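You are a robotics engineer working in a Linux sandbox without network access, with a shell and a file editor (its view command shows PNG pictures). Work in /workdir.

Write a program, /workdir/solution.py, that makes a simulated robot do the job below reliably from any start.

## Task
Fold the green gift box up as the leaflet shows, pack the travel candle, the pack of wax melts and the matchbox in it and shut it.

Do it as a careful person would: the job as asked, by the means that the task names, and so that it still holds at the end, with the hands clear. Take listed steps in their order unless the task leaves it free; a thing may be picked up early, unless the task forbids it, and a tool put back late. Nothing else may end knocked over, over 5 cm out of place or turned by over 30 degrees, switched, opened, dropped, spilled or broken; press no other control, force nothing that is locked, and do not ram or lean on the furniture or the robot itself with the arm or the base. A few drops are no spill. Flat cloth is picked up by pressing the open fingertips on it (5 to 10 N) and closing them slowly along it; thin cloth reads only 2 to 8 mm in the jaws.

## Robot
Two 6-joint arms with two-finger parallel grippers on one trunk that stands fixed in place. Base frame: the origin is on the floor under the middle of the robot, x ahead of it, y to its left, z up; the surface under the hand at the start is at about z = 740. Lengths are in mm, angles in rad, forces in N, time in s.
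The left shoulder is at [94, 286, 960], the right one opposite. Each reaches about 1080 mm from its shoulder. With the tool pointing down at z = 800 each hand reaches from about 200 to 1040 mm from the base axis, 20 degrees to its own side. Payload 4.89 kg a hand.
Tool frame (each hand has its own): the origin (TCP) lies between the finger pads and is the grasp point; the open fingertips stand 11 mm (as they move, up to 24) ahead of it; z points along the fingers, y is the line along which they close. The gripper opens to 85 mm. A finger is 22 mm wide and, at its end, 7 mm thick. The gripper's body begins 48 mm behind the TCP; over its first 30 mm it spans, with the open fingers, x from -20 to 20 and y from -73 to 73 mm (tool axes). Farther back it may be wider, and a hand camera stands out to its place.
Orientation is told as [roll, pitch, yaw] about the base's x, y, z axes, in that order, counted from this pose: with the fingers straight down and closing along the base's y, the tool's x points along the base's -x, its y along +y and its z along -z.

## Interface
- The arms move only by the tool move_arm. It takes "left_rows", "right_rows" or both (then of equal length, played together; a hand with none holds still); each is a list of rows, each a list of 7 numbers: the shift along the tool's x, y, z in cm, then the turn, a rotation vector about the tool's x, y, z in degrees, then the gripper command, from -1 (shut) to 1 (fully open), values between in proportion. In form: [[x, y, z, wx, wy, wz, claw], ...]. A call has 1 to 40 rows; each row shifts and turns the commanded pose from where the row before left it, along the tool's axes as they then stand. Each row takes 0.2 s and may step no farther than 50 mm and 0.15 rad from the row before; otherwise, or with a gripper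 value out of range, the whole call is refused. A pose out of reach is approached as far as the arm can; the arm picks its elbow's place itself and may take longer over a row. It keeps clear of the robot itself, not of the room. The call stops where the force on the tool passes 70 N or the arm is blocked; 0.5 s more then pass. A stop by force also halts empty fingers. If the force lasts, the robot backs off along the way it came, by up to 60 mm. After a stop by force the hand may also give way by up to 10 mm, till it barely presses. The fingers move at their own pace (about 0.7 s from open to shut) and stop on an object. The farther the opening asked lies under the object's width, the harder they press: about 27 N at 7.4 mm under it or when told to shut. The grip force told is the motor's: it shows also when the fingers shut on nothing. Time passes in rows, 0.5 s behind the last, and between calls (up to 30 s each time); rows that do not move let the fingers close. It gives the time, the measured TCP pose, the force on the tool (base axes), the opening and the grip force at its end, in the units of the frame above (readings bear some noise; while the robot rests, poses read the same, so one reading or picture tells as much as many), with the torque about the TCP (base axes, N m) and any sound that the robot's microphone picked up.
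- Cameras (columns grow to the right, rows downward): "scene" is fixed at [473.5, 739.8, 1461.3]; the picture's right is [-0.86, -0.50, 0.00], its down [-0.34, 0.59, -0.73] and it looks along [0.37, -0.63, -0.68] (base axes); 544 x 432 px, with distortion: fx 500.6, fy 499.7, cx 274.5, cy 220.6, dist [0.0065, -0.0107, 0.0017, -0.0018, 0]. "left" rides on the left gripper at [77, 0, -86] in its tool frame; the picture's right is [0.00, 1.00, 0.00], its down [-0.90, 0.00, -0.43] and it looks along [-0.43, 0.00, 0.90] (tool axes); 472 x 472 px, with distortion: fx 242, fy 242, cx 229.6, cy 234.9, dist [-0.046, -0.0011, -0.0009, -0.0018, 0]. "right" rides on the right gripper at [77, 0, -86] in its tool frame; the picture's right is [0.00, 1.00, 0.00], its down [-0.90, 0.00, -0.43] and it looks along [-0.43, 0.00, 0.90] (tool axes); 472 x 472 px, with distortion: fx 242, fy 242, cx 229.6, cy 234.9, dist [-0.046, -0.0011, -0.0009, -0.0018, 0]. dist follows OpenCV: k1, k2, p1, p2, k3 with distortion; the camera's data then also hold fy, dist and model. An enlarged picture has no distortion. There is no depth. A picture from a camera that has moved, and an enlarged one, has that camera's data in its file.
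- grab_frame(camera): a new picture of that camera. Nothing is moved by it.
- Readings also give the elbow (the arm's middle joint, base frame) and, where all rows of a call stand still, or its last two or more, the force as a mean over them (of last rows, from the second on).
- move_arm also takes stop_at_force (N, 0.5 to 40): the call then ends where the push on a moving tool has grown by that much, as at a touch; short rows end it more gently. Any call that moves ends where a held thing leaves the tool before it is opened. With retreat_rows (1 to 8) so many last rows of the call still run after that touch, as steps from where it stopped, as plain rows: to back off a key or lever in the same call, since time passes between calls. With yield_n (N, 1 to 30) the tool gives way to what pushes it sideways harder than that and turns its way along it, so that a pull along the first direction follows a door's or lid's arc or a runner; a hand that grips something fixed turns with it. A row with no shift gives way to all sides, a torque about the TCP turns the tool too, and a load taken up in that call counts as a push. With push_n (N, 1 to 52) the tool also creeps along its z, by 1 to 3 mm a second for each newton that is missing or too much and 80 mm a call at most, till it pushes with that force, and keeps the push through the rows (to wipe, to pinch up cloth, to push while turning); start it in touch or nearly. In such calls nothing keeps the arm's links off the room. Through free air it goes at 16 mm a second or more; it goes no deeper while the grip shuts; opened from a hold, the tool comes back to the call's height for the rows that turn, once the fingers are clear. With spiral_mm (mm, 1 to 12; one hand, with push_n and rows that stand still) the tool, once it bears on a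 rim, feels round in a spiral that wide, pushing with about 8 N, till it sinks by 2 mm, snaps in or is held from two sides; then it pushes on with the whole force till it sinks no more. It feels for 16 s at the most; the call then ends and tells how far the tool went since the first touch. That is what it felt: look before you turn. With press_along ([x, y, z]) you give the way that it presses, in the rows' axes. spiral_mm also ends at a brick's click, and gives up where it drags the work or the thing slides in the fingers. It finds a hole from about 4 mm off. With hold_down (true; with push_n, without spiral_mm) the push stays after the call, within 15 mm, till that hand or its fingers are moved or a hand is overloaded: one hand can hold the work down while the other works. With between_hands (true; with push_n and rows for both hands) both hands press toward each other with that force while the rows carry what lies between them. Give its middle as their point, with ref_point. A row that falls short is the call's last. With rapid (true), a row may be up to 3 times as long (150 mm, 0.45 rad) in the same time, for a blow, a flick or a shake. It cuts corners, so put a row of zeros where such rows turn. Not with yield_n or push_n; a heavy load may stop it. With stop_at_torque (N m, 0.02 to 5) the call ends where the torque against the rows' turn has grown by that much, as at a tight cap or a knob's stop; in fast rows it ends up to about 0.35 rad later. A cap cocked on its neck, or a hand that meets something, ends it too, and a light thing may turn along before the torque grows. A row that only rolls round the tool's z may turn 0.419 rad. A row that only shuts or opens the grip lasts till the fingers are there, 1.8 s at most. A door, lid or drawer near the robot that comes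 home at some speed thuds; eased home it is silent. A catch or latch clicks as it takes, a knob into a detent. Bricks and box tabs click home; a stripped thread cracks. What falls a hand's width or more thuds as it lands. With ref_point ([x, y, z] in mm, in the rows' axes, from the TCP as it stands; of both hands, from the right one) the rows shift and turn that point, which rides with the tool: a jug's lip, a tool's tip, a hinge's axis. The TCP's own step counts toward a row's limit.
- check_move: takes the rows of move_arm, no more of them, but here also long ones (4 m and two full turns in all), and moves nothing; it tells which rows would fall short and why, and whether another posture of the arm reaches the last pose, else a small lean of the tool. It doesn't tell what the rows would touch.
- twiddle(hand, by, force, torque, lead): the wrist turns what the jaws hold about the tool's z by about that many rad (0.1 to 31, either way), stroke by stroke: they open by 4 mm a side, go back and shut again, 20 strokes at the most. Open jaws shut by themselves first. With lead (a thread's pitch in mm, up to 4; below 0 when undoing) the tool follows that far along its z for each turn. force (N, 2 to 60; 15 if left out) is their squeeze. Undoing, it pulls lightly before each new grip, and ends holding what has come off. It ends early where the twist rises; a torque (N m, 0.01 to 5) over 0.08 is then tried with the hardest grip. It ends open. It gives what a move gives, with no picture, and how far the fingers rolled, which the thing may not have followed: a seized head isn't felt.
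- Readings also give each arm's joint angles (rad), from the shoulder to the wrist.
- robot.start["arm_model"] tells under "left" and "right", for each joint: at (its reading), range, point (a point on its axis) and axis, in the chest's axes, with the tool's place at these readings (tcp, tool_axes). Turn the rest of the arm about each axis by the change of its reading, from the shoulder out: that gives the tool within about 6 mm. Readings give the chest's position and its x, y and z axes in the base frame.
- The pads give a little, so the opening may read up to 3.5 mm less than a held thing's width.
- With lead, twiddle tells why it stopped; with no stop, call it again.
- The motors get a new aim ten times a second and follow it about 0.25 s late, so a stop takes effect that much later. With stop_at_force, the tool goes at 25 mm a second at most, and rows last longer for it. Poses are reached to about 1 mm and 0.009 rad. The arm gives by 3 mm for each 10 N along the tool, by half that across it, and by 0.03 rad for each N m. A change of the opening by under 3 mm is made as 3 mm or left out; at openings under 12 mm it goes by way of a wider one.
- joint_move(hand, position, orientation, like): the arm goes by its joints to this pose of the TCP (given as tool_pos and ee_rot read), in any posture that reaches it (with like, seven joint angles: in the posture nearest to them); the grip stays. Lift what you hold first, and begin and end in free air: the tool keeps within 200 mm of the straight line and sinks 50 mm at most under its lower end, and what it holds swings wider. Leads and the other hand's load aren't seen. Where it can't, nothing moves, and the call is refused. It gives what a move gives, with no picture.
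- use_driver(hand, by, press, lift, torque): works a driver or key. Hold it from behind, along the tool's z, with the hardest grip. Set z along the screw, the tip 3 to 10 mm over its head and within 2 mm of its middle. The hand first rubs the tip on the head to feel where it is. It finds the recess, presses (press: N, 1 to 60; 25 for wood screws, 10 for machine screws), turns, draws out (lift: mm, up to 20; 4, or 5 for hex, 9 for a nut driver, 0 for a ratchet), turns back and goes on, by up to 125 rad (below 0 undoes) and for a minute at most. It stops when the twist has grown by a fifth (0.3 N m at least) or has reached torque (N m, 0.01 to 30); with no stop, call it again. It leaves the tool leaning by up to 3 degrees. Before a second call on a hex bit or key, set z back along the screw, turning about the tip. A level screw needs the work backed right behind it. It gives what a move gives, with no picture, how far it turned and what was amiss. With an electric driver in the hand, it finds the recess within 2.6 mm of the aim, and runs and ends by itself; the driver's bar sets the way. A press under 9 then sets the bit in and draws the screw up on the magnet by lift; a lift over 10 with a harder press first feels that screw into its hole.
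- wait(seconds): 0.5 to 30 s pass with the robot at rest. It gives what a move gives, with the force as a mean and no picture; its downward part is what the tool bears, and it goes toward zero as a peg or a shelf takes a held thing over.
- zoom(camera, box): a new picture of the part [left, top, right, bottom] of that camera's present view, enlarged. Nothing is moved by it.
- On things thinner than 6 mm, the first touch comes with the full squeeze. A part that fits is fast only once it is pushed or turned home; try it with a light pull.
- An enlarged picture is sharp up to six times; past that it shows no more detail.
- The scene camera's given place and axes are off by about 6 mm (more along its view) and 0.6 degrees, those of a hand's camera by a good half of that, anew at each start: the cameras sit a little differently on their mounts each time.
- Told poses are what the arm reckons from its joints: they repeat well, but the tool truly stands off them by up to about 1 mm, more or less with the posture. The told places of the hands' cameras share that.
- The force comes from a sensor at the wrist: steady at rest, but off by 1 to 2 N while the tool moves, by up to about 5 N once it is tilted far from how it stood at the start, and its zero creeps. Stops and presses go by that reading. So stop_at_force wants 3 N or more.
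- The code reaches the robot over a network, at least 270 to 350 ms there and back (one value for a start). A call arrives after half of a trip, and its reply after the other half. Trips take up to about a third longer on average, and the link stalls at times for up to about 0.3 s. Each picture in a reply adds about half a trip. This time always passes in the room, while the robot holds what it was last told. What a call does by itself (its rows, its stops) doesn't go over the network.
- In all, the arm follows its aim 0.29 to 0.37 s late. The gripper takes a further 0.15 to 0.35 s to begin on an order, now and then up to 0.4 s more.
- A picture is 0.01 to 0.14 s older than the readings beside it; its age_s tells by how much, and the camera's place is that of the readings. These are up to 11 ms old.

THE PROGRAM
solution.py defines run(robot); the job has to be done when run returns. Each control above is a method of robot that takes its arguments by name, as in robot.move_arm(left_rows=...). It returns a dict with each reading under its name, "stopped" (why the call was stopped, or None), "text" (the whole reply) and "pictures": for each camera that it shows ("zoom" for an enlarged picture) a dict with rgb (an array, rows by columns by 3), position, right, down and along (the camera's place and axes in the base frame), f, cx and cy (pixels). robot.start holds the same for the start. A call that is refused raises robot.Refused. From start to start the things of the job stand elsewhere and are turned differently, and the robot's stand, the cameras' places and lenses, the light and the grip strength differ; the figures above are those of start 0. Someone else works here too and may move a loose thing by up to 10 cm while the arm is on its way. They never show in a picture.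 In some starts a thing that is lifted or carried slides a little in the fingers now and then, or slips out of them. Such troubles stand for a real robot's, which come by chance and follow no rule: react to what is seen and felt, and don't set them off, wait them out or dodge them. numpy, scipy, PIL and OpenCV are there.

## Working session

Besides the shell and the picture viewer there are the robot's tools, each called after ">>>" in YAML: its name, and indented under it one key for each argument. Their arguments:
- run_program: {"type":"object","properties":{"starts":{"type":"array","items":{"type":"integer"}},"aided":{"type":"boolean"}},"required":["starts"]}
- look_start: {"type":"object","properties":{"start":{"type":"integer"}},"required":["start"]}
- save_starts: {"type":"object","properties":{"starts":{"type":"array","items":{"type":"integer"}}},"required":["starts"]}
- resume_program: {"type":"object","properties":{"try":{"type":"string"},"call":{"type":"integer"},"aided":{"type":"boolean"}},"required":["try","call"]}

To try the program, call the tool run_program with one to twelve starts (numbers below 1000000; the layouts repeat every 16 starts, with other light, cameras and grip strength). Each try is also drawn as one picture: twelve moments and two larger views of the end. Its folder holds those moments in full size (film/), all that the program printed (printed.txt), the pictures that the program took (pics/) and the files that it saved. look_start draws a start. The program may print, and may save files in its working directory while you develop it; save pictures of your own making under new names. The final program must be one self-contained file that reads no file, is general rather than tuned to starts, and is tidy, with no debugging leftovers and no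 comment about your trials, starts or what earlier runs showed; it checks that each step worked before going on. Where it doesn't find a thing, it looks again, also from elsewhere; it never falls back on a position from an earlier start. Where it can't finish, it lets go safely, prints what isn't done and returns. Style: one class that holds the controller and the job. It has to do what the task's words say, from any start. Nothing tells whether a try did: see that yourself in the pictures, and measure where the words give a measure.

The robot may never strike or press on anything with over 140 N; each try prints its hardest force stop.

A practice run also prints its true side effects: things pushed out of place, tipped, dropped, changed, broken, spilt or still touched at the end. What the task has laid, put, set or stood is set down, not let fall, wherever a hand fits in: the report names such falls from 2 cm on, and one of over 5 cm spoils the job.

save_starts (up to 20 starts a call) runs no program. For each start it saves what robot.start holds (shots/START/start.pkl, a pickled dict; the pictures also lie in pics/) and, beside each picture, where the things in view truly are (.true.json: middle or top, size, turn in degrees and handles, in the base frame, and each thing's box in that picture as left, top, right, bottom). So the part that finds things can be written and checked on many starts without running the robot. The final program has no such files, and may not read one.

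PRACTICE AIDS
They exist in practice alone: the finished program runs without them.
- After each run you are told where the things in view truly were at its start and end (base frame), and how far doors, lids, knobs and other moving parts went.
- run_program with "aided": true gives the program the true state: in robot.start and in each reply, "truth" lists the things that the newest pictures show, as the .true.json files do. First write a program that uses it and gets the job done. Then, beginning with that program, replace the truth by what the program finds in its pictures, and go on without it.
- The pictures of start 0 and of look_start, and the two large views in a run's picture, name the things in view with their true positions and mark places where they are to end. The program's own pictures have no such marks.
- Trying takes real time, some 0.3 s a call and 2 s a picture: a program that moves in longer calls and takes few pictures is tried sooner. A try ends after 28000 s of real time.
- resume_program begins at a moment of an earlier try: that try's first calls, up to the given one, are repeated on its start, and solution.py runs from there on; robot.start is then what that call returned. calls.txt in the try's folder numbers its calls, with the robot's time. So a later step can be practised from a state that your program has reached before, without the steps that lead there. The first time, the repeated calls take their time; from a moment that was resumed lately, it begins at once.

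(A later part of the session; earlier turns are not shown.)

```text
truly, parts that move: green gift box right inner wall turns from 90 (shut) to 0 (open) degrees: -0 at the start, -0 to 105.5 on the way, 91.4 at the end; green gift box front wall turns from 90 (shut) to 0 (open) degrees: 0 at the start, -15.7 to 141.6 on the way, 89.4 at the end; green gift box right front ear turns from 90 (shut) to 0 (open) degrees: 0 at the start, -4.4 to 155.4 on the way, 89.5 at the end; green gift box right wall top turns from 90 (shut) to 0 (open) degrees: -0 at the start, -0 to 102.6 on the way, 88.9 at the end; green gift box right outer wall turns from 90 (shut) to 0 (open) degrees: 0 at the start, -0.5 to 90.4 on the way, 89.6 at the end; green gift box left front ear turns from 90 (shut) to 0 (open) degrees: -0 at the start, -1.3 to 154.8 on the way, 89.5 at the end; green gift box right back ear turns from 90 (shut) to 0 (open) degrees: 0 at the start, 0 to 159.5 on the way, 89.6 at the end; green gift box right lid wing turns from 90 (shut) to 0 (open) degrees: -0 at the start, -0 to 154.9 on the way, 91.5 at the end
The box is folded, packed and shut.

start 722: the program ran to its end; ended at 946 s after 327 calls; force stops 0; side effects: none; picture: runs/084_start722/film.png
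truly, at the start (base frame, mm): green gift box middle [767.0, 232.0, 741.0], turned -102.0 degrees; travel candle middle [928.0, 431.0, 753.0], turned 119.0 degrees; green gift box inside top [771.0, 231.0, 742.0], turned -102.0 degrees; pack of wax melts middle [805.0, -198.0, 749.0], turned -20.0 degrees; matchbox middle [907.0, -194.0, 748.0], turned 156.0 degrees; green gift box left front ear middle [711.0, 358.0, 741.0], turned to -0.0 degrees (shut 90.0, open 0.0); green gift box front wall middle [686.0, 249.0, 741.0], turned to 0.0 degrees (shut 90.0, open 0.0); green gift box left wall top middle [799.0, 382.0, 741.0], turned to 0.0 degrees (shut 90.0, open 0.0); green gift box left inner wall middle [806.0, 413.0, 741.0], turned to 0.0 degrees (shut 90.0, open 0.0); green gift box left outer wall middle [792.0, 350.0, 741.0], turned to -0.0 degrees (shut 90.0, open 0.0); green gift box right inner wall middle [729.0, 51.0, 741.0], turned to 0.0 degrees (shut 90.0, open 0.0); green gift box right wall top middle [736.0, 82.0, 741.0], turned to 0.0 degrees (shut 90.0, open 0.0); green gift box right front ear middle [664.0, 139.0, 741.0], turned to -0.0 degrees (shut 90.0, open 0.0); green gift box right outer wall middle [742.0, 113.0, 741.0], turned to -0.0 degrees (shut 90.0, open 0.0); green gift box left back ear middle [871.0, 324.0, 741.0], turned to 0.0 degrees (shut 90.0, open 0.0)
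truly, at the end (base frame, mm): green gift box middle [746.0, 122.0, 741.0], turned -91.0 degrees; travel candle middle [759.0, 78.0, 755.0], turned 80.0 degrees; green gift box inside top [750.0, 122.0, 742.0], turned -91.0 degrees; green gift box right wall top middle [745.0, 33.0, 801.0], turned to 89.1 degrees (shut 90.0, open 0.0); green gift box right front ear middle [714.0, 34.0, 770.0], turned to 89.9 degrees (shut 90.0, open 0.0); green gift box right outer wall middle [745.0, 31.0, 771.0], turned to 89.6 degrees (shut 90.0, open 0.0); green gift box right lid wing middle [744.0, 40.0, 777.0], turned to 91.9 degrees (shut 90.0, open 0.0); green gift box right inner wall middle [745.0, 35.0, 772.0], turned to 91.3 degrees (shut 90.0, open 0.0); green gift box right back ear middle [774.0, 33.0, 769.0], turned to 90.0 degrees (shut 90.0, open 0.0); green gift box lid middle [746.0, 122.0, 799.0], turned to 91.1 degrees (shut 90.0, open 0.0); green gift box front wall middle [692.0, 122.0, 771.0], turned to 89.3 degrees (shut 90.0, open 0.0); green gift box tuck flap middle [694.0, 122.0, 770.0], turned to 88.5 degrees (shut 90.0, open 0.0); green gift box back wall middle [799.0, 121.0, 771.0], turned to 91.1 degrees (shut 90.0, open 0.0); green gift box left wall top middle [747.0, 210.0, 801.0], turned to 89.0 degrees (shut 90.0, open 0.0); green gift box left back ear middle [777.0, 210.0, 769.0], turned to 89.5 degrees (shut 90.0, open 0.0); pillar candle middle [1210.0, 650.0, 800.0], turned 180.0 degrees
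truly, parts that move: green gift box left front ear turns from 90 (shut) to 0 (open) degrees: -0 at the start, -3.6 to 156.5 on the way, 89.5 at the end; green gift box front wall turns from 90 (shut) to 0 (open) degrees: 0 at the start, -16 to 140.8 on the way, 89.3 at the end; green gift box left wall top turns from 90 (shut) to 0 (open) degrees: 0 at the start, 0 to 102.3 on the way, 89 at the end; green gift box left inner wall turns from 90 (shut) to 0 (open) degrees: 0 at the start, 0 to 106.5 on the way, 91.1 at the end; green gift box left outer wall turns from 90 (shut) to 0 (open) degrees: -0 at the start, -0.3 to 90.5 on the way, 89.6 at the end; green gift box right inner wall turns from 90 (shut) to 0 (open) degrees: 0 at the start, 0 to 106.1 on the way, 91.3 at the end; green gift box right wall top turns from 90 (shut) to 0 (open) degrees: 0 at the start, 0 to 96.7 on the way, 89.1 at the end; green gift box right front ear turns from 90 (shut) to 0 (open) degrees: -0 at the start, -1.3 to 156 on the way, 89.9 at the end
The box is folded, packed and shut.

start 723: the program ran to its end; ended at 739 s after 262 calls; force stops 0; side effects: none; picture: runs/084_start723/film.png
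truly, at the start (base frame, mm): green gift box middle [780.0, 157.0, 741.0], turned 42.0 degrees; travel candle middle [991.0, 484.0, 753.0], turned -35.0 degrees; green gift box inside top [777.0, 160.0, 742.0], turned 42.0 degrees; pack of wax melts middle [1047.0, -182.0, 749.0], turned 122.0 degrees; matchbox middle [910.0, -184.0, 748.0], turned 138.0 degrees; green gift box tuck flap middle [617.0, 340.0, 741.0], turned to -0.0 degrees (shut 90.0, open 0.0); green gift box lid middle [670.0, 281.0, 741.0], turned to -0.0 degrees (shut 90.0, open 0.0); green gift box right lid wing middle [747.0, 351.0, 741.0], turned to 0.0 degrees (shut 90.0, open 0.0); green gift box left lid wing middle [590.0, 212.0, 741.0], turned to -0.0 degrees (shut 90.0, open 0.0); green gift box left front ear middle [750.0, 21.0, 741.0], turned to -0.0 degrees (shut 90.0, open 0.0); green gift box left inner wall middle [641.0, 34.0, 741.0], turned to 0.0 degrees (shut 90.0, open 0.0); green gift box back wall middle [724.0, 219.0, 741.0], turned to -0.0 degrees (shut 90.0, open 0.0); green gift box left wall top middle [665.0, 55.0, 741.0], turned to -0.0 degrees (shut 90.0, open 0.0); green gift box right back ear middle [809.0, 292.0, 741.0], turned to 0.0 degrees (shut 90.0, open 0.0); green gift box left outer wall middle [689.0, 76.0, 741.0], turned to -0.0 degrees (shut 90.0, open 0.0); green gift box left back ear middle [642.0, 144.0, 741.0], turned to 0.0 degrees (shut 90.0, open 0.0)
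truly, at the end (base frame, mm): green gift box middle [742.0, 145.0, 741.0], turned -90.0 degrees; travel candle middle [759.0, 98.0, 755.0], turned -68.0 degrees; green gift box inside top [746.0, 145.0, 742.0], turned -90.0 degrees; pack of wax melts middle [1109.0, -156.0, 749.0], turned 125.0 degrees; matchbox middle [910.0, -184.0, 748.0], turned 138.0 degrees; green gift box front wall middle [689.0, 146.0, 771.0], turned to 89.3 degrees (shut 90.0, open 0.0); green gift box tuck flap middle [800.0, 145.0, 933.0], turned to 0.6 degrees (shut 90.0, open 0.0); green gift box left wall top middle [743.0, 234.0, 801.0], turned to 88.6 degrees (shut 90.0, open 0.0); green gift box left front ear middle [713.0, 234.0, 770.0], turned to 89.5 degrees (shut 90.0, open 0.0); pillar candle middle [1220.0, -270.0, 795.0], turned 180.0 degrees; green gift box left lid wing middle [799.0, 250.0, 855.0], turned to 0.6 degrees (shut 90.0, open 0.0); green gift box lid middle [798.0, 145.0, 853.0], turned to -1.1 degrees (shut 90.0, open 0.0); green gift box left inner wall middle [743.0, 231.0, 772.0], turned to 90.7 degrees (shut 90.0, open 0.0); green gift box left outer wall middle [743.0, 236.0, 771.0], turned to 89.5 degrees (shut 90.0, open 0.0); green gift box right wall top middle [742.0, 57.0, 801.0], turned to 89.0 degrees (shut 90.0, open 0.0); green gift box left back ear middle [773.0, 234.0, 770.0], turned to 89.5 degrees (shut 90.0, open 0.0)
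truly, parts that move: green gift box tuck flap turns from 90 (shut) to 0 (open) degrees: -0 at the start, -0.1 to 1 on the way, 0.6 at the end; green gift box lid turns from 90 (shut) to 0 (open) degrees: -0 at the start, -1.1 to 0.4 on the way, -1.1 at the end; green gift box right lid wing turns from 90 (shut) to 0 (open) degrees: 0 at the start, 0 to 0.1 on the way, 0.1 at the end; green gift box left lid wing turns from 90 (shut) to 0 (open) degrees: -0 at the start, -0 to 0.7 on the way, 0.6 at the end; green gift box left front ear turns from 90 (shut) to 0 (open) degrees: -0 at the start, -4.3 to 153.9 on the way, 89.5 at the end; green gift box left inner wall turns from 90 (shut) to 0 (open) degrees: 0 at the start, 0 to 101.3 on the way, 90.7 at the end; green gift box back wall turns from 90 (shut) to 0 (open) degrees: -0 at the start, -1.5 to 137.5 on the way, 89.3 at the end; green gift box left wall top turns from 90 (shut) to 0 (open) degrees: -0 at the start, -0 to 102.5 on the way, 88.6 at the end
Stopped, as the pack of wax melts cannot be moved to a free spot. Not done: pack the things; fold the lid's wings; fold the tuck flap; shut the lid.

start 724: the program ran to its end; ended at 953 s after 324 calls; force stops 0; side effects: none; picture: runs/084_start724/film.png
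truly, at the start (base frame, mm): green gift box middle [759.0, 210.0, 741.0], turned -83.0 degrees; travel candle middle [677.0, 501.0, 753.0], turned 105.0 degrees; green gift box inside top [763.0, 210.0, 742.0], turned -83.0 degrees; pack of wax melts middle [948.0, -70.0, 749.0], turned 45.0 degrees; matchbox middle [711.0, -110.0, 748.0], turned 26.0 degrees; green gift box right front ear middle [691.0, 89.0, 741.0], turned to -0.0 degrees (shut 90.0, open 0.0); green gift box right inner wall middle [781.0, 26.0, 741.0], turned to 0.0 degrees (shut 90.0, open 0.0); green gift box right wall top middle [778.0, 58.0, 741.0], turned to 0.0 degrees (shut 90.0, open 0.0); green gift box right outer wall middle [774.0, 90.0, 741.0], turned to -0.0 degrees (shut 90.0, open 0.0); green gift box left front ear middle [664.0, 311.0, 741.0], turned to -0.0 degrees (shut 90.0, open 0.0); green gift box front wall middle [676.0, 200.0, 741.0], turned to 0.0 degrees (shut 90.0, open 0.0); green gift box left inner wall middle [736.0, 393.0, 741.0], turned to 0.0 degrees (shut 90.0, open 0.0); green gift box left wall top middle [740.0, 362.0, 741.0], turned to 0.0 degrees (shut 90.0, open 0.0); green gift box left outer wall middle [744.0, 330.0, 741.0], turned to -0.0 degrees (shut 90.0, open 0.0); green gift box right back ear middle [854.0, 109.0, 741.0], turned to 0.0 degrees (shut 90.0, open 0.0); green gift box left back ear middle [826.0, 331.0, 741.0], turned to 0.0 degrees (shut 90.0, open 0.0)
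truly, at the end (base frame, mm): green gift box middle [701.0, 168.0, 741.0], turned -89.0 degrees; travel candle middle [717.0, 122.0, 755.0], turned 5.0 degrees; green gift box inside top [705.0, 168.0, 742.0], turned -89.0 degrees; pack of wax melts middle [708.0, 218.0, 751.0], turned 0.0 degrees; matchbox middle [686.0, 169.0, 750.0], turned 1.0 degrees; green gift box right wall top middle [702.0, 79.0, 801.0], turned to 88.3 degrees (shut 90.0, open 0.0); green gift box right front ear middle [672.0, 79.0, 770.0], turned to 89.7 degrees (shut 90.0, open 0.0); green gift box right outer wall middle [702.0, 77.0, 771.0], turned to 89.6 degrees (shut 90.0, open 0.0); green gift box right lid wing middle [702.0, 86.0, 777.0], turned to 91.6 degrees (shut 90.0, open 0.0); green gift box right inner wall middle [702.0, 81.0, 772.0], turned to 92.0 degrees (shut 90.0, open 0.0); green gift box lid middle [701.0, 168.0, 799.0], turned to 91.0 degrees (shut 90.0, open 0.0); green gift box front wall middle [647.0, 167.0, 771.0], turned to 89.3 degrees (shut 90.0, open 0.0); green gift box tuck flap middle [649.0, 167.0, 770.0], turned to 88.6 degrees (shut 90.0, open 0.0); green gift box back wall middle [754.0, 168.0, 771.0], turned to 91.1 degrees (shut 90.0, open 0.0); green gift box left wall top middle [700.0, 256.0, 801.0], turned to 89.3 degrees (shut 90.0, open 0.0); green gift box left lid wing middle [699.0, 249.0, 777.0], turned to 92.5 degrees (shut 90.0, open 0.0)
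truly, parts that move: green gift box right front ear turns from 90 (shut) to 0 (open) degrees: -0 at the start, -4.5 to 154.7 on the way, 89.7 at the end; green gift box right inner wall turns from 90 (shut) to 0 (open) degrees: 0 at the start, 0 to 94.2 on the way, 92 at the end; green gift box right wall top turns from 90 (shut) to 0 (open) degrees: 0 at the start, 0 to 102.4 on the way, 88.3 at the end; green gift box right outer wall turns from 90 (shut) to 0 (open) degrees: -0 at the start, -0.5 to 90.5 on the way, 89.6 at the end; green gift box left front ear turns from 90 (shut) to 0 (open) degrees: -0 at the start, -1.3 to 155.6 on the way, 89.5 at the end; green gift box front wall turns from 90 (shut) to 0 (open) degrees: 0 at the start, -16.2 to 141.6 on the way, 89.3 at the end; green gift box left inner wall turns from 90 (shut) to 0 (open) degrees: 0 at the start, 0 to 105.3 on the way, 90.9 at the end; green gift box left wall top turns from 90 (shut) to 0 (open) degrees: 0 at the start, 0 to 103 on the way, 89.3 at the end
The box is folded, packed and shut.

start 725: the program ran to its end; ended at 919 s after 320 calls; force stops 0; side effects: none; picture: runs/084_start725/film.png
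truly, at the start (base frame, mm): green gift box middle [749.0, 281.0, 741.0], turned -94.0 degrees; travel candle middle [907.0, 508.0, 753.0], turned 93.0 degrees; green gift box inside top [753.0, 280.0, 742.0], turned -94.0 degrees; pack of wax melts middle [716.0, -69.0, 749.0], turned -159.0 degrees; matchbox middle [705.0, -183.0, 748.0], turned 72.0 degrees; green gift box left front ear middle [675.0, 398.0, 741.0], turned to -0.0 degrees (shut 90.0, open 0.0); green gift box left inner wall middle [761.0, 465.0, 741.0], turned to 0.0 degrees (shut 90.0, open 0.0); green gift box left wall top middle [759.0, 434.0, 741.0], turned to 0.0 degrees (shut 90.0, open 0.0); green gift box left outer wall middle [757.0, 401.0, 741.0], turned to -0.0 degrees (shut 90.0, open 0.0); green gift box front wall middle [666.0, 286.0, 741.0], turned to 0.0 degrees (shut 90.0, open 0.0); green gift box left back ear middle [838.0, 387.0, 741.0], turned to 0.0 degrees (shut 90.0, open 0.0); green gift box right inner wall middle [736.0, 96.0, 741.0], turned to 0.0 degrees (shut 90.0, open 0.0); green gift box right wall top middle [739.0, 128.0, 741.0], turned to 0.0 degrees (shut 90.0, open 0.0); green gift box back wall middle [832.0, 275.0, 741.0], turned to -0.0 degrees (shut 90.0, open 0.0); green gift box right front ear middle [660.0, 175.0, 741.0], turned to -0.0 degrees (shut 90.0, open 0.0); green gift box left lid wing middle [923.0, 374.0, 741.0], turned to 0.0 degrees (shut 90.0, open 0.0)
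truly, at the end (base frame, mm): green gift box middle [701.0, 221.0, 741.0], turned -91.0 degrees; travel candle middle [716.0, 174.0, 755.0], turned 89.0 degrees; green gift box inside top [705.0, 221.0, 742.0], turned -91.0 degrees; green gift box right wall top middle [700.0, 132.0, 801.0], turned to 89.4 degrees (shut 90.0, open 0.0); green gift box right front ear middle [670.0, 133.0, 770.0], turned to 89.9 degrees (shut 90.0, open 0.0); green gift box right outer wall middle [700.0, 130.0, 771.0], turned to 89.6 degrees (shut 90.0, open 0.0); green gift box right lid wing middle [700.0, 138.0, 777.0], turned to 90.5 degrees (shut 90.0, open 0.0); green gift box right inner wall middle [700.0, 134.0, 772.0], turned to 90.8 degrees (shut 90.0, open 0.0); green gift box right back ear middle [729.0, 132.0, 769.0], turned to 90.0 degrees (shut 90.0, open 0.0); green gift box lid middle [701.0, 221.0, 799.0], turned to 91.0 degrees (shut 90.0, open 0.0); green gift box front wall middle [647.0, 221.0, 771.0], turned to 89.3 degrees (shut 90.0, open 0.0); green gift box tuck flap middle [649.0, 221.0, 770.0], turned to 88.6 degrees (shut 90.0, open 0.0); green gift box back wall middle [754.0, 220.0, 771.0], turned to 91.1 degrees (shut 90.0, open 0.0); pillar candle middle [1160.0, 700.0, 800.0], turned 180.0 degrees; green gift box left wall top middle [702.0, 309.0, 801.0], turned to 89.6 degrees (shut 90.0, open 0.0); green gift box left back ear middle [731.0, 309.0, 769.0], turned to 89.5 degrees (shut 90.0, open 0.0)
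truly, parts that move: green gift box left front ear turns from 90 (shut) to 0 (open) degrees: -0 at the start, -1.3 to 154.1 on the way, 89.5 at the end; green gift box left inner wall turns from 90 (shut) to 0 (open) degrees: 0 at the start, 0 to 106.5 on the way, 90.6 at the end; green gift box left wall top turns from 90 (shut) to 0 (open) degrees: 0 at the start, 0 to 100.7 on the way, 89.6 at the end; green gift box left outer wall turns from 90 (shut) to 0 (open) degrees: -0 at the start, -0.4 to 90.5 on the way, 89.6 at the end; green gift box front wall turns from 90 (shut) to 0 (open) degrees: 0 at the start, -16.6 to 141.5 on the way, 89.3 at the end; green gift box left back ear turns from 90 (shut) to 0 (open) degrees: 0 at the start, 0 to 162 on the way, 89.5 at the end; green gift box right inner wall turns from 90 (shut) to 0 (open) degrees: 0 at the start, 0 to 94.9 on the way, 90.8 at the end; green gift box right wall top turns from 90 (shut) to 0 (open) degrees: 0 at the start, 0 to 102.7 on the way, 89.4 at the end
The box is folded, packed and shut.

start 728: the program ran to its end; ended at 965 s after 340 calls; force stops 0; side effects: none; picture: runs/084_start728/film.png
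truly, at the start (base frame, mm): green gift box middle [754.0, 198.0, 741.0], turned -150.0 degrees; travel candle middle [1022.0, 209.0, 753.0], turned -24.0 degrees; green gift box inside top [756.0, 195.0, 742.0], turned -150.0 degrees; pack of wax melts middle [800.0, -167.0, 749.0], turned -13.0 degrees; matchbox middle [623.0, -9.0, 748.0], turned 17.0 degrees; pillar candle middle [813.0, -417.0, 795.0], turned 135.0 degrees; green gift box front wall middle [712.0, 270.0, 741.0], turned to 0.0 degrees (shut 90.0, open 0.0); green gift box right front ear middle [616.0, 213.0, 741.0], turned to -0.0 degrees (shut 90.0, open 0.0); green gift box left front ear middle [809.0, 325.0, 741.0], turned to -0.0 degrees (shut 90.0, open 0.0); green gift box right lid wing middle [747.0, 1.0, 741.0], turned to 0.0 degrees (shut 90.0, open 0.0); green gift box right outer wall middle [649.0, 138.0, 741.0], turned to -0.0 degrees (shut 90.0, open 0.0); green gift box right back ear middle [698.0, 71.0, 741.0], turned to 0.0 degrees (shut 90.0, open 0.0); green gift box left outer wall middle [858.0, 259.0, 741.0], turned to -0.0 degrees (shut 90.0, open 0.0); green gift box right wall top middle [621.0, 121.0, 741.0], turned to 0.0 degrees (shut 90.0, open 0.0)
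truly, at the end (base frame, mm): green gift box middle [681.0, 128.0, 741.0], turned -105.0 degrees; travel candle middle [682.0, 79.0, 755.0], turned -48.0 degrees; green gift box inside top [685.0, 127.0, 742.0], turned -105.0 degrees; pack of wax melts middle [701.0, 175.0, 751.0], turned -17.0 degrees; matchbox middle [668.0, 135.0, 750.0], turned -16.0 degrees; green gift box right wall top middle [658.0, 43.0, 801.0], turned to 88.8 degrees (shut 90.0, open 0.0); green gift box right front ear middle [629.0, 51.0, 770.0], turned to 89.9 degrees (shut 90.0, open 0.0); green gift box right outer wall middle [657.0, 41.0, 771.0], turned to 89.6 degrees (shut 90.0, open 0.0); green gift box right lid wing middle [659.0, 49.0, 777.0], turned to 90.5 degrees (shut 90.0, open 0.0); green gift box right inner wall middle [658.0, 45.0, 772.0], turned to 91.5 degrees (shut 90.0, open 0.0); green gift box right back ear middle [686.0, 35.0, 769.0], turned to 89.9 degrees (shut 90.0, open 0.0); green gift box lid middle [681.0, 128.0, 799.0], turned to 91.1 degrees (shut 90.0, open 0.0); green gift box front wall middle [629.0, 143.0, 771.0], turned to 89.3 degrees (shut 90.0, open 0.0); green gift box tuck flap middle [631.0, 142.0, 770.0], turned to 88.5 degrees (shut 90.0, open 0.0); green gift box left wall top middle [705.0, 214.0, 801.0], turned to 88.4 degrees (shut 90.0, open 0.0); green gift box back wall middle [732.0, 114.0, 771.0], turned to 91.1 degrees (shut 90.0, open 0.0)
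truly, parts that move: green gift box front wall turns from 90 (shut) to 0 (open) degrees: 0 at the start, -16.3 to 140.1 on the way, 89.3 at the end; green gift box right front ear turns from 90 (shut) to 0 (open) degrees: -0 at the start, -2.9 to 156.4 on the way, 89.9 at the end; green gift box left front ear turns from 90 (shut) to 0 (open) degrees: -0 at the start, -1.3 to 154.9 on the way, 89.5 at the end; green gift box right lid wing turns from 90 (shut) to 0 (open) degrees: 0 at the start, 0 to 153.1 on the way, 90.5 at the end; green gift box right outer wall turns from 90 (shut) to 0 (open) degrees: -0 at the start, -0 to 90.6 on the way, 89.6 at the end; green gift box right back ear turns from 90 (shut) to 0 (open) degrees: 0 at the start, -0.1 to 160.8 on the way, 89.9 at the end; green gift box left outer wall turns from 90 (shut) to 0 (open) degrees: -0 at the start, -0 to 90.9 on the way, 89.6 at the end; green gift box right wall top turns from 90 (shut) to 0 (open) degrees: 0 at the start, 0 to 96 on the way, 88.8 at the end
The box is folded, packed and shut.

start 731: the program ran to its end; ended at 985 s after 345 calls; force stops 0; side effects: none; picture: runs/084_start731/film.png
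truly, at the start (base frame, mm): green gift box middle [748.0, 208.0, 741.0], turned -73.0 degrees; travel candle middle [841.0, 484.0, 753.0], turned 104.0 degrees; green gift box inside top [751.0, 209.0, 742.0], turned -73.0 degrees; pack of wax melts middle [722.0, -182.0, 749.0], turned -71.0 degrees; matchbox middle [910.0, -59.0, 748.0], turned -24.0 degrees; green gift box right front ear middle [703.0, 76.0, 741.0], turned to -0.0 degrees (shut 90.0, open 0.0); green gift box right inner wall middle [803.0, 31.0, 741.0], turned to 0.0 degrees (shut 90.0, open 0.0); green gift box right wall top middle [794.0, 62.0, 741.0], turned to 0.0 degrees (shut 90.0, open 0.0); green gift box right outer wall middle [784.0, 92.0, 741.0], turned to -0.0 degrees (shut 90.0, open 0.0); green gift box left front ear middle [636.0, 290.0, 741.0], turned to -0.0 degrees (shut 90.0, open 0.0); green gift box left wall top middle [702.0, 354.0, 741.0], turned to 0.0 degrees (shut 90.0, open 0.0); green gift box left inner wall middle [692.0, 384.0, 741.0], turned to 0.0 degrees (shut 90.0, open 0.0); green gift box left outer wall middle [711.0, 323.0, 741.0], turned to -0.0 degrees (shut 90.0, open 0.0); green gift box front wall middle [668.0, 183.0, 741.0], turned to 0.0 degrees (shut 90.0, open 0.0); green gift box right back ear middle [859.0, 126.0, 741.0], turned to 0.0 degrees (shut 90.0, open 0.0); green gift box left back ear middle [792.0, 339.0, 741.0], turned to 0.0 degrees (shut 90.0, open 0.0)
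truly, at the end (base frame, mm): green gift box middle [697.0, 192.0, 741.0], turned -91.0 degrees; travel candle middle [712.0, 143.0, 755.0], turned 93.0 degrees; green gift box inside top [701.0, 192.0, 742.0], turned -91.0 degrees; pack of wax melts middle [702.0, 244.0, 751.0], turned 5.0 degrees; matchbox middle [690.0, 194.0, 750.0], turned -1.0 degrees; green gift box right wall top middle [696.0, 103.0, 801.0], turned to 88.8 degrees (shut 90.0, open 0.0); green gift box right front ear middle [666.0, 104.0, 770.0], turned to 89.7 degrees (shut 90.0, open 0.0); green gift box right outer wall middle [696.0, 101.0, 771.0], turned to 89.6 degrees (shut 90.0, open 0.0); green gift box right lid wing middle [696.0, 110.0, 777.0], turned to 91.3 degrees (shut 90.0, open 0.0); green gift box right inner wall middle [696.0, 105.0, 772.0], turned to 91.6 degrees (shut 90.0, open 0.0); green gift box right back ear middle [725.0, 103.0, 769.0], turned to 89.8 degrees (shut 90.0, open 0.0); green gift box lid middle [697.0, 192.0, 799.0], turned to 91.0 degrees (shut 90.0, open 0.0); green gift box front wall middle [643.0, 193.0, 771.0], turned to 89.2 degrees (shut 90.0, open 0.0); green gift box tuck flap middle [645.0, 193.0, 770.0], turned to 88.6 degrees (shut 90.0, open 0.0); pillar candle middle [1160.0, 600.0, 800.0], turned 180.0 degrees; green gift box back wall middle [750.0, 191.0, 771.0], turned to 91.2 degrees (shut 90.0, open 0.0)
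truly, parts that move: green gift box right front ear turns from 90 (shut) to 0 (open) degrees: -0 at the start, -4.6 to 154.8 on the way, 89.7 at the end; green gift box right inner wall turns from 90 (shut) to 0 (open) degrees: 0 at the start, 0 to 106.2 on the way, 91.6 at the end; green gift box right wall top turns from 90 (shut) to 0 (open) degrees: 0 at the start, 0 to 102.6 on the way, 88.8 at the end; green gift box right outer wall turns from 90 (shut) to 0 (open) degrees: -0 at the start, -0.4 to 90.6 on the way, 89.6 at the end; green gift box left front ear turns from 90 (shut) to 0 (open) degrees: -0 at the start, -1.3 to 155.8 on the way, 89.5 at the end; green gift box left wall top turns from 90 (shut) to 0 (open) degrees: 0 at the start, 0 to 97.9 on the way, 88.7 at the end; green gift box left inner wall turns from 90 (shut) to 0 (open) degrees: 0 at the start, 0 to 101.9 on the way, 91.4 at the end; green gift box left outer wall turns from 90 (shut) to 0 (open) degrees: -0 at the start, -0.6 to 90.7 on the way, 89.6 at the end
The box is folded, packed and shut.

start 733: the program ran to its end; ended at 1022 s after 342 calls; force stops 0; side effects: none; picture: runs/084_start733/film.png
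truly, at the start (base frame, mm): green gift box middle [639.0, -489.0, 741.0], turned -83.0 degrees; travel candle middle [901.0, -233.0, 753.0], turned 76.0 degrees; green gift box inside top [643.0, -489.0, 742.0], turned -83.0 degrees; pack of wax melts middle [407.0, -792.0, 749.0], turned -95.0 degrees; matchbox middle [459.0, -533.0, 748.0], turned 36.0 degrees; green gift box front wall middle [556.0, -499.0, 741.0], turned to 0.0 degrees (shut 90.0, open 0.0); green gift box left front ear middle [544.0, -388.0, 741.0], turned to -0.0 degrees (shut 90.0, open 0.0); green gift box right front ear middle [570.0, -610.0, 741.0], turned to -0.0 degrees (shut 90.0, open 0.0); green gift box left outer wall middle [625.0, -369.0, 741.0], turned to -0.0 degrees (shut 90.0, open 0.0); green gift box left wall top middle [621.0, -337.0, 741.0], turned to 0.0 degrees (shut 90.0, open 0.0); green gift box right outer wall middle [653.0, -610.0, 741.0], turned to -0.0 degrees (shut 90.0, open 0.0); green gift box left inner wall middle [617.0, -306.0, 741.0], turned to 0.0 degrees (shut 90.0, open 0.0); green gift box right wall top middle [657.0, -642.0, 741.0], turned to 0.0 degrees (shut 90.0, open 0.0); green gift box right inner wall middle [660.0, -673.0, 741.0], turned to 0.0 degrees (shut 90.0, open 0.0); green gift box back wall middle [722.0, -480.0, 741.0], turned to -0.0 degrees (shut 90.0, open 0.0); green gift box left back ear middle [707.0, -369.0, 741.0], turned to 0.0 degrees (shut 90.0, open 0.0)
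truly, at the end (base frame, mm): green gift box middle [580.0, -382.0, 741.0], turned -100.0 degrees; travel candle middle [586.0, -430.0, 755.0], turned 145.0 degrees; green gift box inside top [583.0, -383.0, 742.0], turned -100.0 degrees; matchbox middle [564.0, -378.0, 750.0], turned 170.0 degrees; green gift box left wall top middle [595.0, -295.0, 801.0], turned to 88.6 degrees (shut 90.0, open 0.0); green gift box left outer wall middle [596.0, -293.0, 771.0], turned to 89.6 degrees (shut 90.0, open 0.0); green gift box left lid wing middle [594.0, -301.0, 777.0], turned to 90.8 degrees (shut 90.0, open 0.0); green gift box left inner wall middle [595.0, -297.0, 772.0], turned to 91.7 degrees (shut 90.0, open 0.0); green gift box left front ear middle [565.0, -290.0, 770.0], turned to 89.5 degrees (shut 90.0, open 0.0); green gift box left back ear middle [624.0, -300.0, 769.0], turned to 89.5 degrees (shut 90.0, open 0.0); green gift box lid middle [580.0, -382.0, 799.0], turned to 91.0 degrees (shut 90.0, open 0.0); green gift box tuck flap middle [528.0, -373.0, 770.0], turned to 88.6 degrees (shut 90.0, open 0.0); green gift box front wall middle [527.0, -373.0, 771.0], turned to 89.3 degrees (shut 90.0, open 0.0); green gift box back wall middle [632.0, -392.0, 771.0], turned to 91.1 degrees (shut 90.0, open 0.0); green gift box right wall top middle [564.0, -470.0, 801.0], turned to 89.4 degrees (shut 90.0, open 0.0); green gift box right lid wing middle [565.0, -463.0, 777.0], turned to 91.8 degrees (shut 90.0, open 0.0)
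truly, parts that move: green gift box front wall turns from 90 (shut) to 0 (open) degrees: 0 at the start, -16.2 to 141 on the way, 89.3 at the end; green gift box left front ear turns from 90 (shut) to 0 (open) degrees: -0 at the start, -1.3 to 153.5 on the way, 89.5 at the end; green gift box right front ear turns from 90 (shut) to 0 (open) degrees: -0 at the start, -3.7 to 155.6 on the way, 89.5 at the end; green gift box left outer wall turns from 90 (shut) to 0 (open) degrees: -0 at the start, -0 to 90.4 on the way, 89.6 at the end; green gift box left wall top turns from 90 (shut) to 0 (open) degrees: 0 at the start, 0 to 99.6 on the way, 88.6 at the end; green gift box right outer wall turns from 90 (shut) to 0 (open) degrees: -0 at the start, -0.4 to 90.5 on the way, 89.6 at the end; green gift box left inner wall turns from 90 (shut) to 0 (open) degrees: 0 at the start, 0 to 105.7 on the way, 91.7 at the end; green gift box right wall top turns from 90 (shut) to 0 (open) degrees: 0 at the start, 0 to 102.7 on the way, 89.4 at the end
The box is folded, packed and shut.

start 734: the program ran to its end; ended at 1063 s after 364 calls; force stops 0; side effects: none; picture: runs/084_start734/film.png
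truly, at the start (base frame, mm): green gift box middle [760.0, -353.0, 741.0], turned -86.0 degrees; travel candle middle [986.0, -86.0, 753.0], turned -27.0 degrees; green gift box inside top [764.0, -353.0, 742.0], turned -86.0 degrees; pack of wax melts middle [638.0, -646.0, 749.0], turned -127.0 degrees; matchbox middle [565.0, -361.0, 748.0], turned 120.0 degrees; green gift box left inner wall middle [747.0, -168.0, 741.0], turned to 0.0 degrees (shut 90.0, open 0.0); green gift box right front ear middle [686.0, -470.0, 741.0], turned to -0.0 degrees (shut 90.0, open 0.0); green gift box left front ear middle [670.0, -247.0, 741.0], turned to -0.0 degrees (shut 90.0, open 0.0); green gift box left wall top middle [749.0, -200.0, 741.0], turned to 0.0 degrees (shut 90.0, open 0.0); green gift box left outer wall middle [751.0, -232.0, 741.0], turned to -0.0 degrees (shut 90.0, open 0.0); green gift box front wall middle [677.0, -359.0, 741.0], turned to 0.0 degrees (shut 90.0, open 0.0); green gift box right wall top middle [770.0, -506.0, 741.0], turned to 0.0 degrees (shut 90.0, open 0.0); green gift box right inner wall middle [773.0, -538.0, 741.0], turned to 0.0 degrees (shut 90.0, open 0.0); green gift box right outer wall middle [768.0, -474.0, 741.0], turned to -0.0 degrees (shut 90.0, open 0.0); green gift box left back ear middle [833.0, -236.0, 741.0], turned to 0.0 degrees (shut 90.0, open 0.0)
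truly, at the end (base frame, mm): green gift box middle [565.0, -413.0, 741.0], turned -100.0 degrees; travel candle middle [571.0, -463.0, 755.0], turned -78.0 degrees; green gift box inside top [569.0, -414.0, 742.0], turned -100.0 degrees; matchbox middle [551.0, -408.0, 750.0], turned 170.0 degrees; green gift box left wall top middle [581.0, -326.0, 801.0], turned to 88.6 degrees (shut 90.0, open 0.0); green gift box left outer wall middle [581.0, -324.0, 771.0], turned to 89.6 degrees (shut 90.0, open 0.0); green gift box left front ear middle [551.0, -321.0, 770.0], turned to 89.6 degrees (shut 90.0, open 0.0); green gift box left lid wing middle [579.0, -332.0, 777.0], turned to 90.9 degrees (shut 90.0, open 0.0); green gift box left inner wall middle [580.0, -328.0, 772.0], turned to 91.7 degrees (shut 90.0, open 0.0); green gift box lid middle [565.0, -413.0, 799.0], turned to 91.0 degrees (shut 90.0, open 0.0); green gift box front wall middle [512.0, -404.0, 771.0], turned to 89.3 degrees (shut 90.0, open 0.0); green gift box tuck flap middle [514.0, -404.0, 770.0], turned to 88.6 degrees (shut 90.0, open 0.0); green gift box back wall middle [617.0, -423.0, 771.0], turned to 91.1 degrees (shut 90.0, open 0.0); green gift box right wall top middle [549.0, -501.0, 801.0], turned to 89.4 degrees (shut 90.0, open 0.0); green gift box right lid wing middle [550.0, -494.0, 777.0], turned to 91.2 degrees (shut 90.0, open 0.0); green gift box right inner wall middle [550.0, -498.0, 772.0], turned to 90.5 degrees (shut 90.0, open 0.0)
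truly, parts that move: green gift box left inner wall turns from 90 (shut) to 0 (open) degrees: 0 at the start, -0.1 to 100.4 on the way, 91.7 at the end; green gift box right front ear turns from 90 (shut) to 0 (open) degrees: -0 at the start, -4.2 to 155 on the way, 89.5 at the end; green gift box left front ear turns from 90 (shut) to 0 (open) degrees: -0 at the start, -1.3 to 153.4 on the way, 89.6 at the end; green gift box left wall top turns from 90 (shut) to 0 (open) degrees: 0 at the start, -0.2 to 100.3 on the way, 88.6 at the end; green gift box left outer wall turns from 90 (shut) to 0 (open) degrees: -0 at the start, -0 to 90.5 on the way, 89.6 at the end; green gift box front wall turns from 90 (shut) to 0 (open) degrees: 0 at the start, -15.9 to 141.4 on the way, 89.3 at the end; green gift box right wall top turns from 90 (shut) to 0 (open) degrees: 0 at the start, -0.3 to 101.9 on the way, 89.4 at the end; green gift box right inner wall turns from 90 (shut) to 0 (open) degrees: 0 at the start, -0.3 to 98.3 on the way, 90.5 at the end
The box is folded, packed and shut.

start 735: the program ran to its end; ended at 911 s after 309 calls; force stops 0; side effects: none; picture: runs/084_start735/film.png
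truly, at the start (base frame, mm): green gift box middle [755.0, 193.0, 741.0], turned -33.0 degrees; travel candle middle [685.0, 551.0, 753.0], turned 175.0 degrees; green gift box inside top [758.0, 196.0, 742.0], turned -33.0 degrees; pack of wax melts middle [877.0, -54.0, 749.0], turned -110.0 degrees; matchbox middle [779.0, -209.0, 748.0], turned -56.0 degrees; green gift box left inner wall middle [600.0, 293.0, 741.0], turned to -0.0 degrees (shut 90.0, open 0.0); green gift box left wall top middle [626.0, 276.0, 741.0], turned to -0.0 degrees (shut 90.0, open 0.0); green gift box left outer wall middle [654.0, 258.0, 741.0], turned to -0.0 degrees (shut 90.0, open 0.0); green gift box left front ear middle [617.0, 184.0, 741.0], turned to -0.0 degrees (shut 90.0, open 0.0); green gift box left back ear middle [706.0, 322.0, 741.0], turned to 0.0 degrees (shut 90.0, open 0.0); green gift box left lid wing middle [757.0, 390.0, 741.0], turned to 0.0 degrees (shut 90.0, open 0.0); green gift box front wall middle [711.0, 123.0, 741.0], turned to 0.0 degrees (shut 90.0, open 0.0); green gift box back wall middle [801.0, 263.0, 741.0], turned to -0.0 degrees (shut 90.0, open 0.0); green gift box right front ear middle [805.0, 64.0, 741.0], turned to -0.0 degrees (shut 90.0, open 0.0); green gift box lid middle [845.0, 332.0, 741.0], turned to -0.0 degrees (shut 90.0, open 0.0)
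truly, at the end (base frame, mm): green gift box middle [694.0, 167.0, 741.0], turned -90.0 degrees; travel candle middle [709.0, 120.0, 755.0], turned 135.0 degrees; pack of wax melts middle [700.0, 217.0, 751.0], turned 178.0 degrees; matchbox middle [679.0, 170.0, 750.0], turned 0.0 degrees; green gift box right wall top middle [694.0, 78.0, 801.0], turned to 88.7 degrees (shut 90.0, open 0.0); green gift box right outer wall middle [694.0, 76.0, 771.0], turned to 89.6 degrees (shut 90.0, open 0.0); green gift box right lid wing middle [694.0, 85.0, 777.0], turned to 91.2 degrees (shut 90.0, open 0.0); green gift box right inner wall middle [694.0, 81.0, 772.0], turned to 91.6 degrees (shut 90.0, open 0.0); green gift box right back ear middle [723.0, 78.0, 769.0], turned to 89.7 degrees (shut 90.0, open 0.0); green gift box lid middle [694.0, 167.0, 799.0], turned to 91.0 degrees (shut 90.0, open 0.0); green gift box front wall middle [640.0, 167.0, 771.0], turned to 89.3 degrees (shut 90.0, open 0.0); green gift box tuck flap middle [642.0, 167.0, 770.0], turned to 88.5 degrees (shut 90.0, open 0.0); green gift box back wall middle [747.0, 167.0, 771.0], turned to 91.1 degrees (shut 90.0, open 0.0); green gift box left wall top middle [694.0, 256.0, 801.0], turned to 89.1 degrees (shut 90.0, open 0.0); green gift box left back ear middle [724.0, 256.0, 769.0], turned to 89.5 degrees (shut 90.0, open 0.0); green gift box left outer wall middle [694.0, 258.0, 771.0], turned to 89.6 degrees (shut 90.0, open 0.0)
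truly, parts that move: green gift box left inner wall turns from 90 (shut) to 0 (open) degrees: -0 at the start, -0 to 95.7 on the way, 91 at the end; green gift box left wall top turns from 90 (shut) to 0 (open) degrees: -0 at the start, -0 to 100.8 on the way, 89.1 at the end; green gift box left outer wall turns from 90 (shut) to 0 (open) degrees: -0 at the start, -1.5 to 90.6 on the way, 89.6 at the end; green gift box left front ear turns from 90 (shut) to 0 (open) degrees: -0 at the start, -1.3 to 154.9 on the way, 89.5 at the end; green gift box left back ear turns from 90 (shut) to 0 (open) degrees: 0 at the start, 0 to 162.5 on the way, 89.5 at the end; green gift box left lid wing turns from 90 (shut) to 0 (open) degrees: 0 at the start, 0 to 154.6 on the way, 91.2 at the end; green gift box front wall turns from 90 (shut) to 0 (open) degrees: 0 at the start, -15.3 to 141.8 on the way, 89.3 at the end; green gift box back wall turns from 90 (shut) to 0 (open) degrees: -0 at the start, -1.7 to 137.3 on the way, 91.1 at the end
The box is folded, packed and shut.
```

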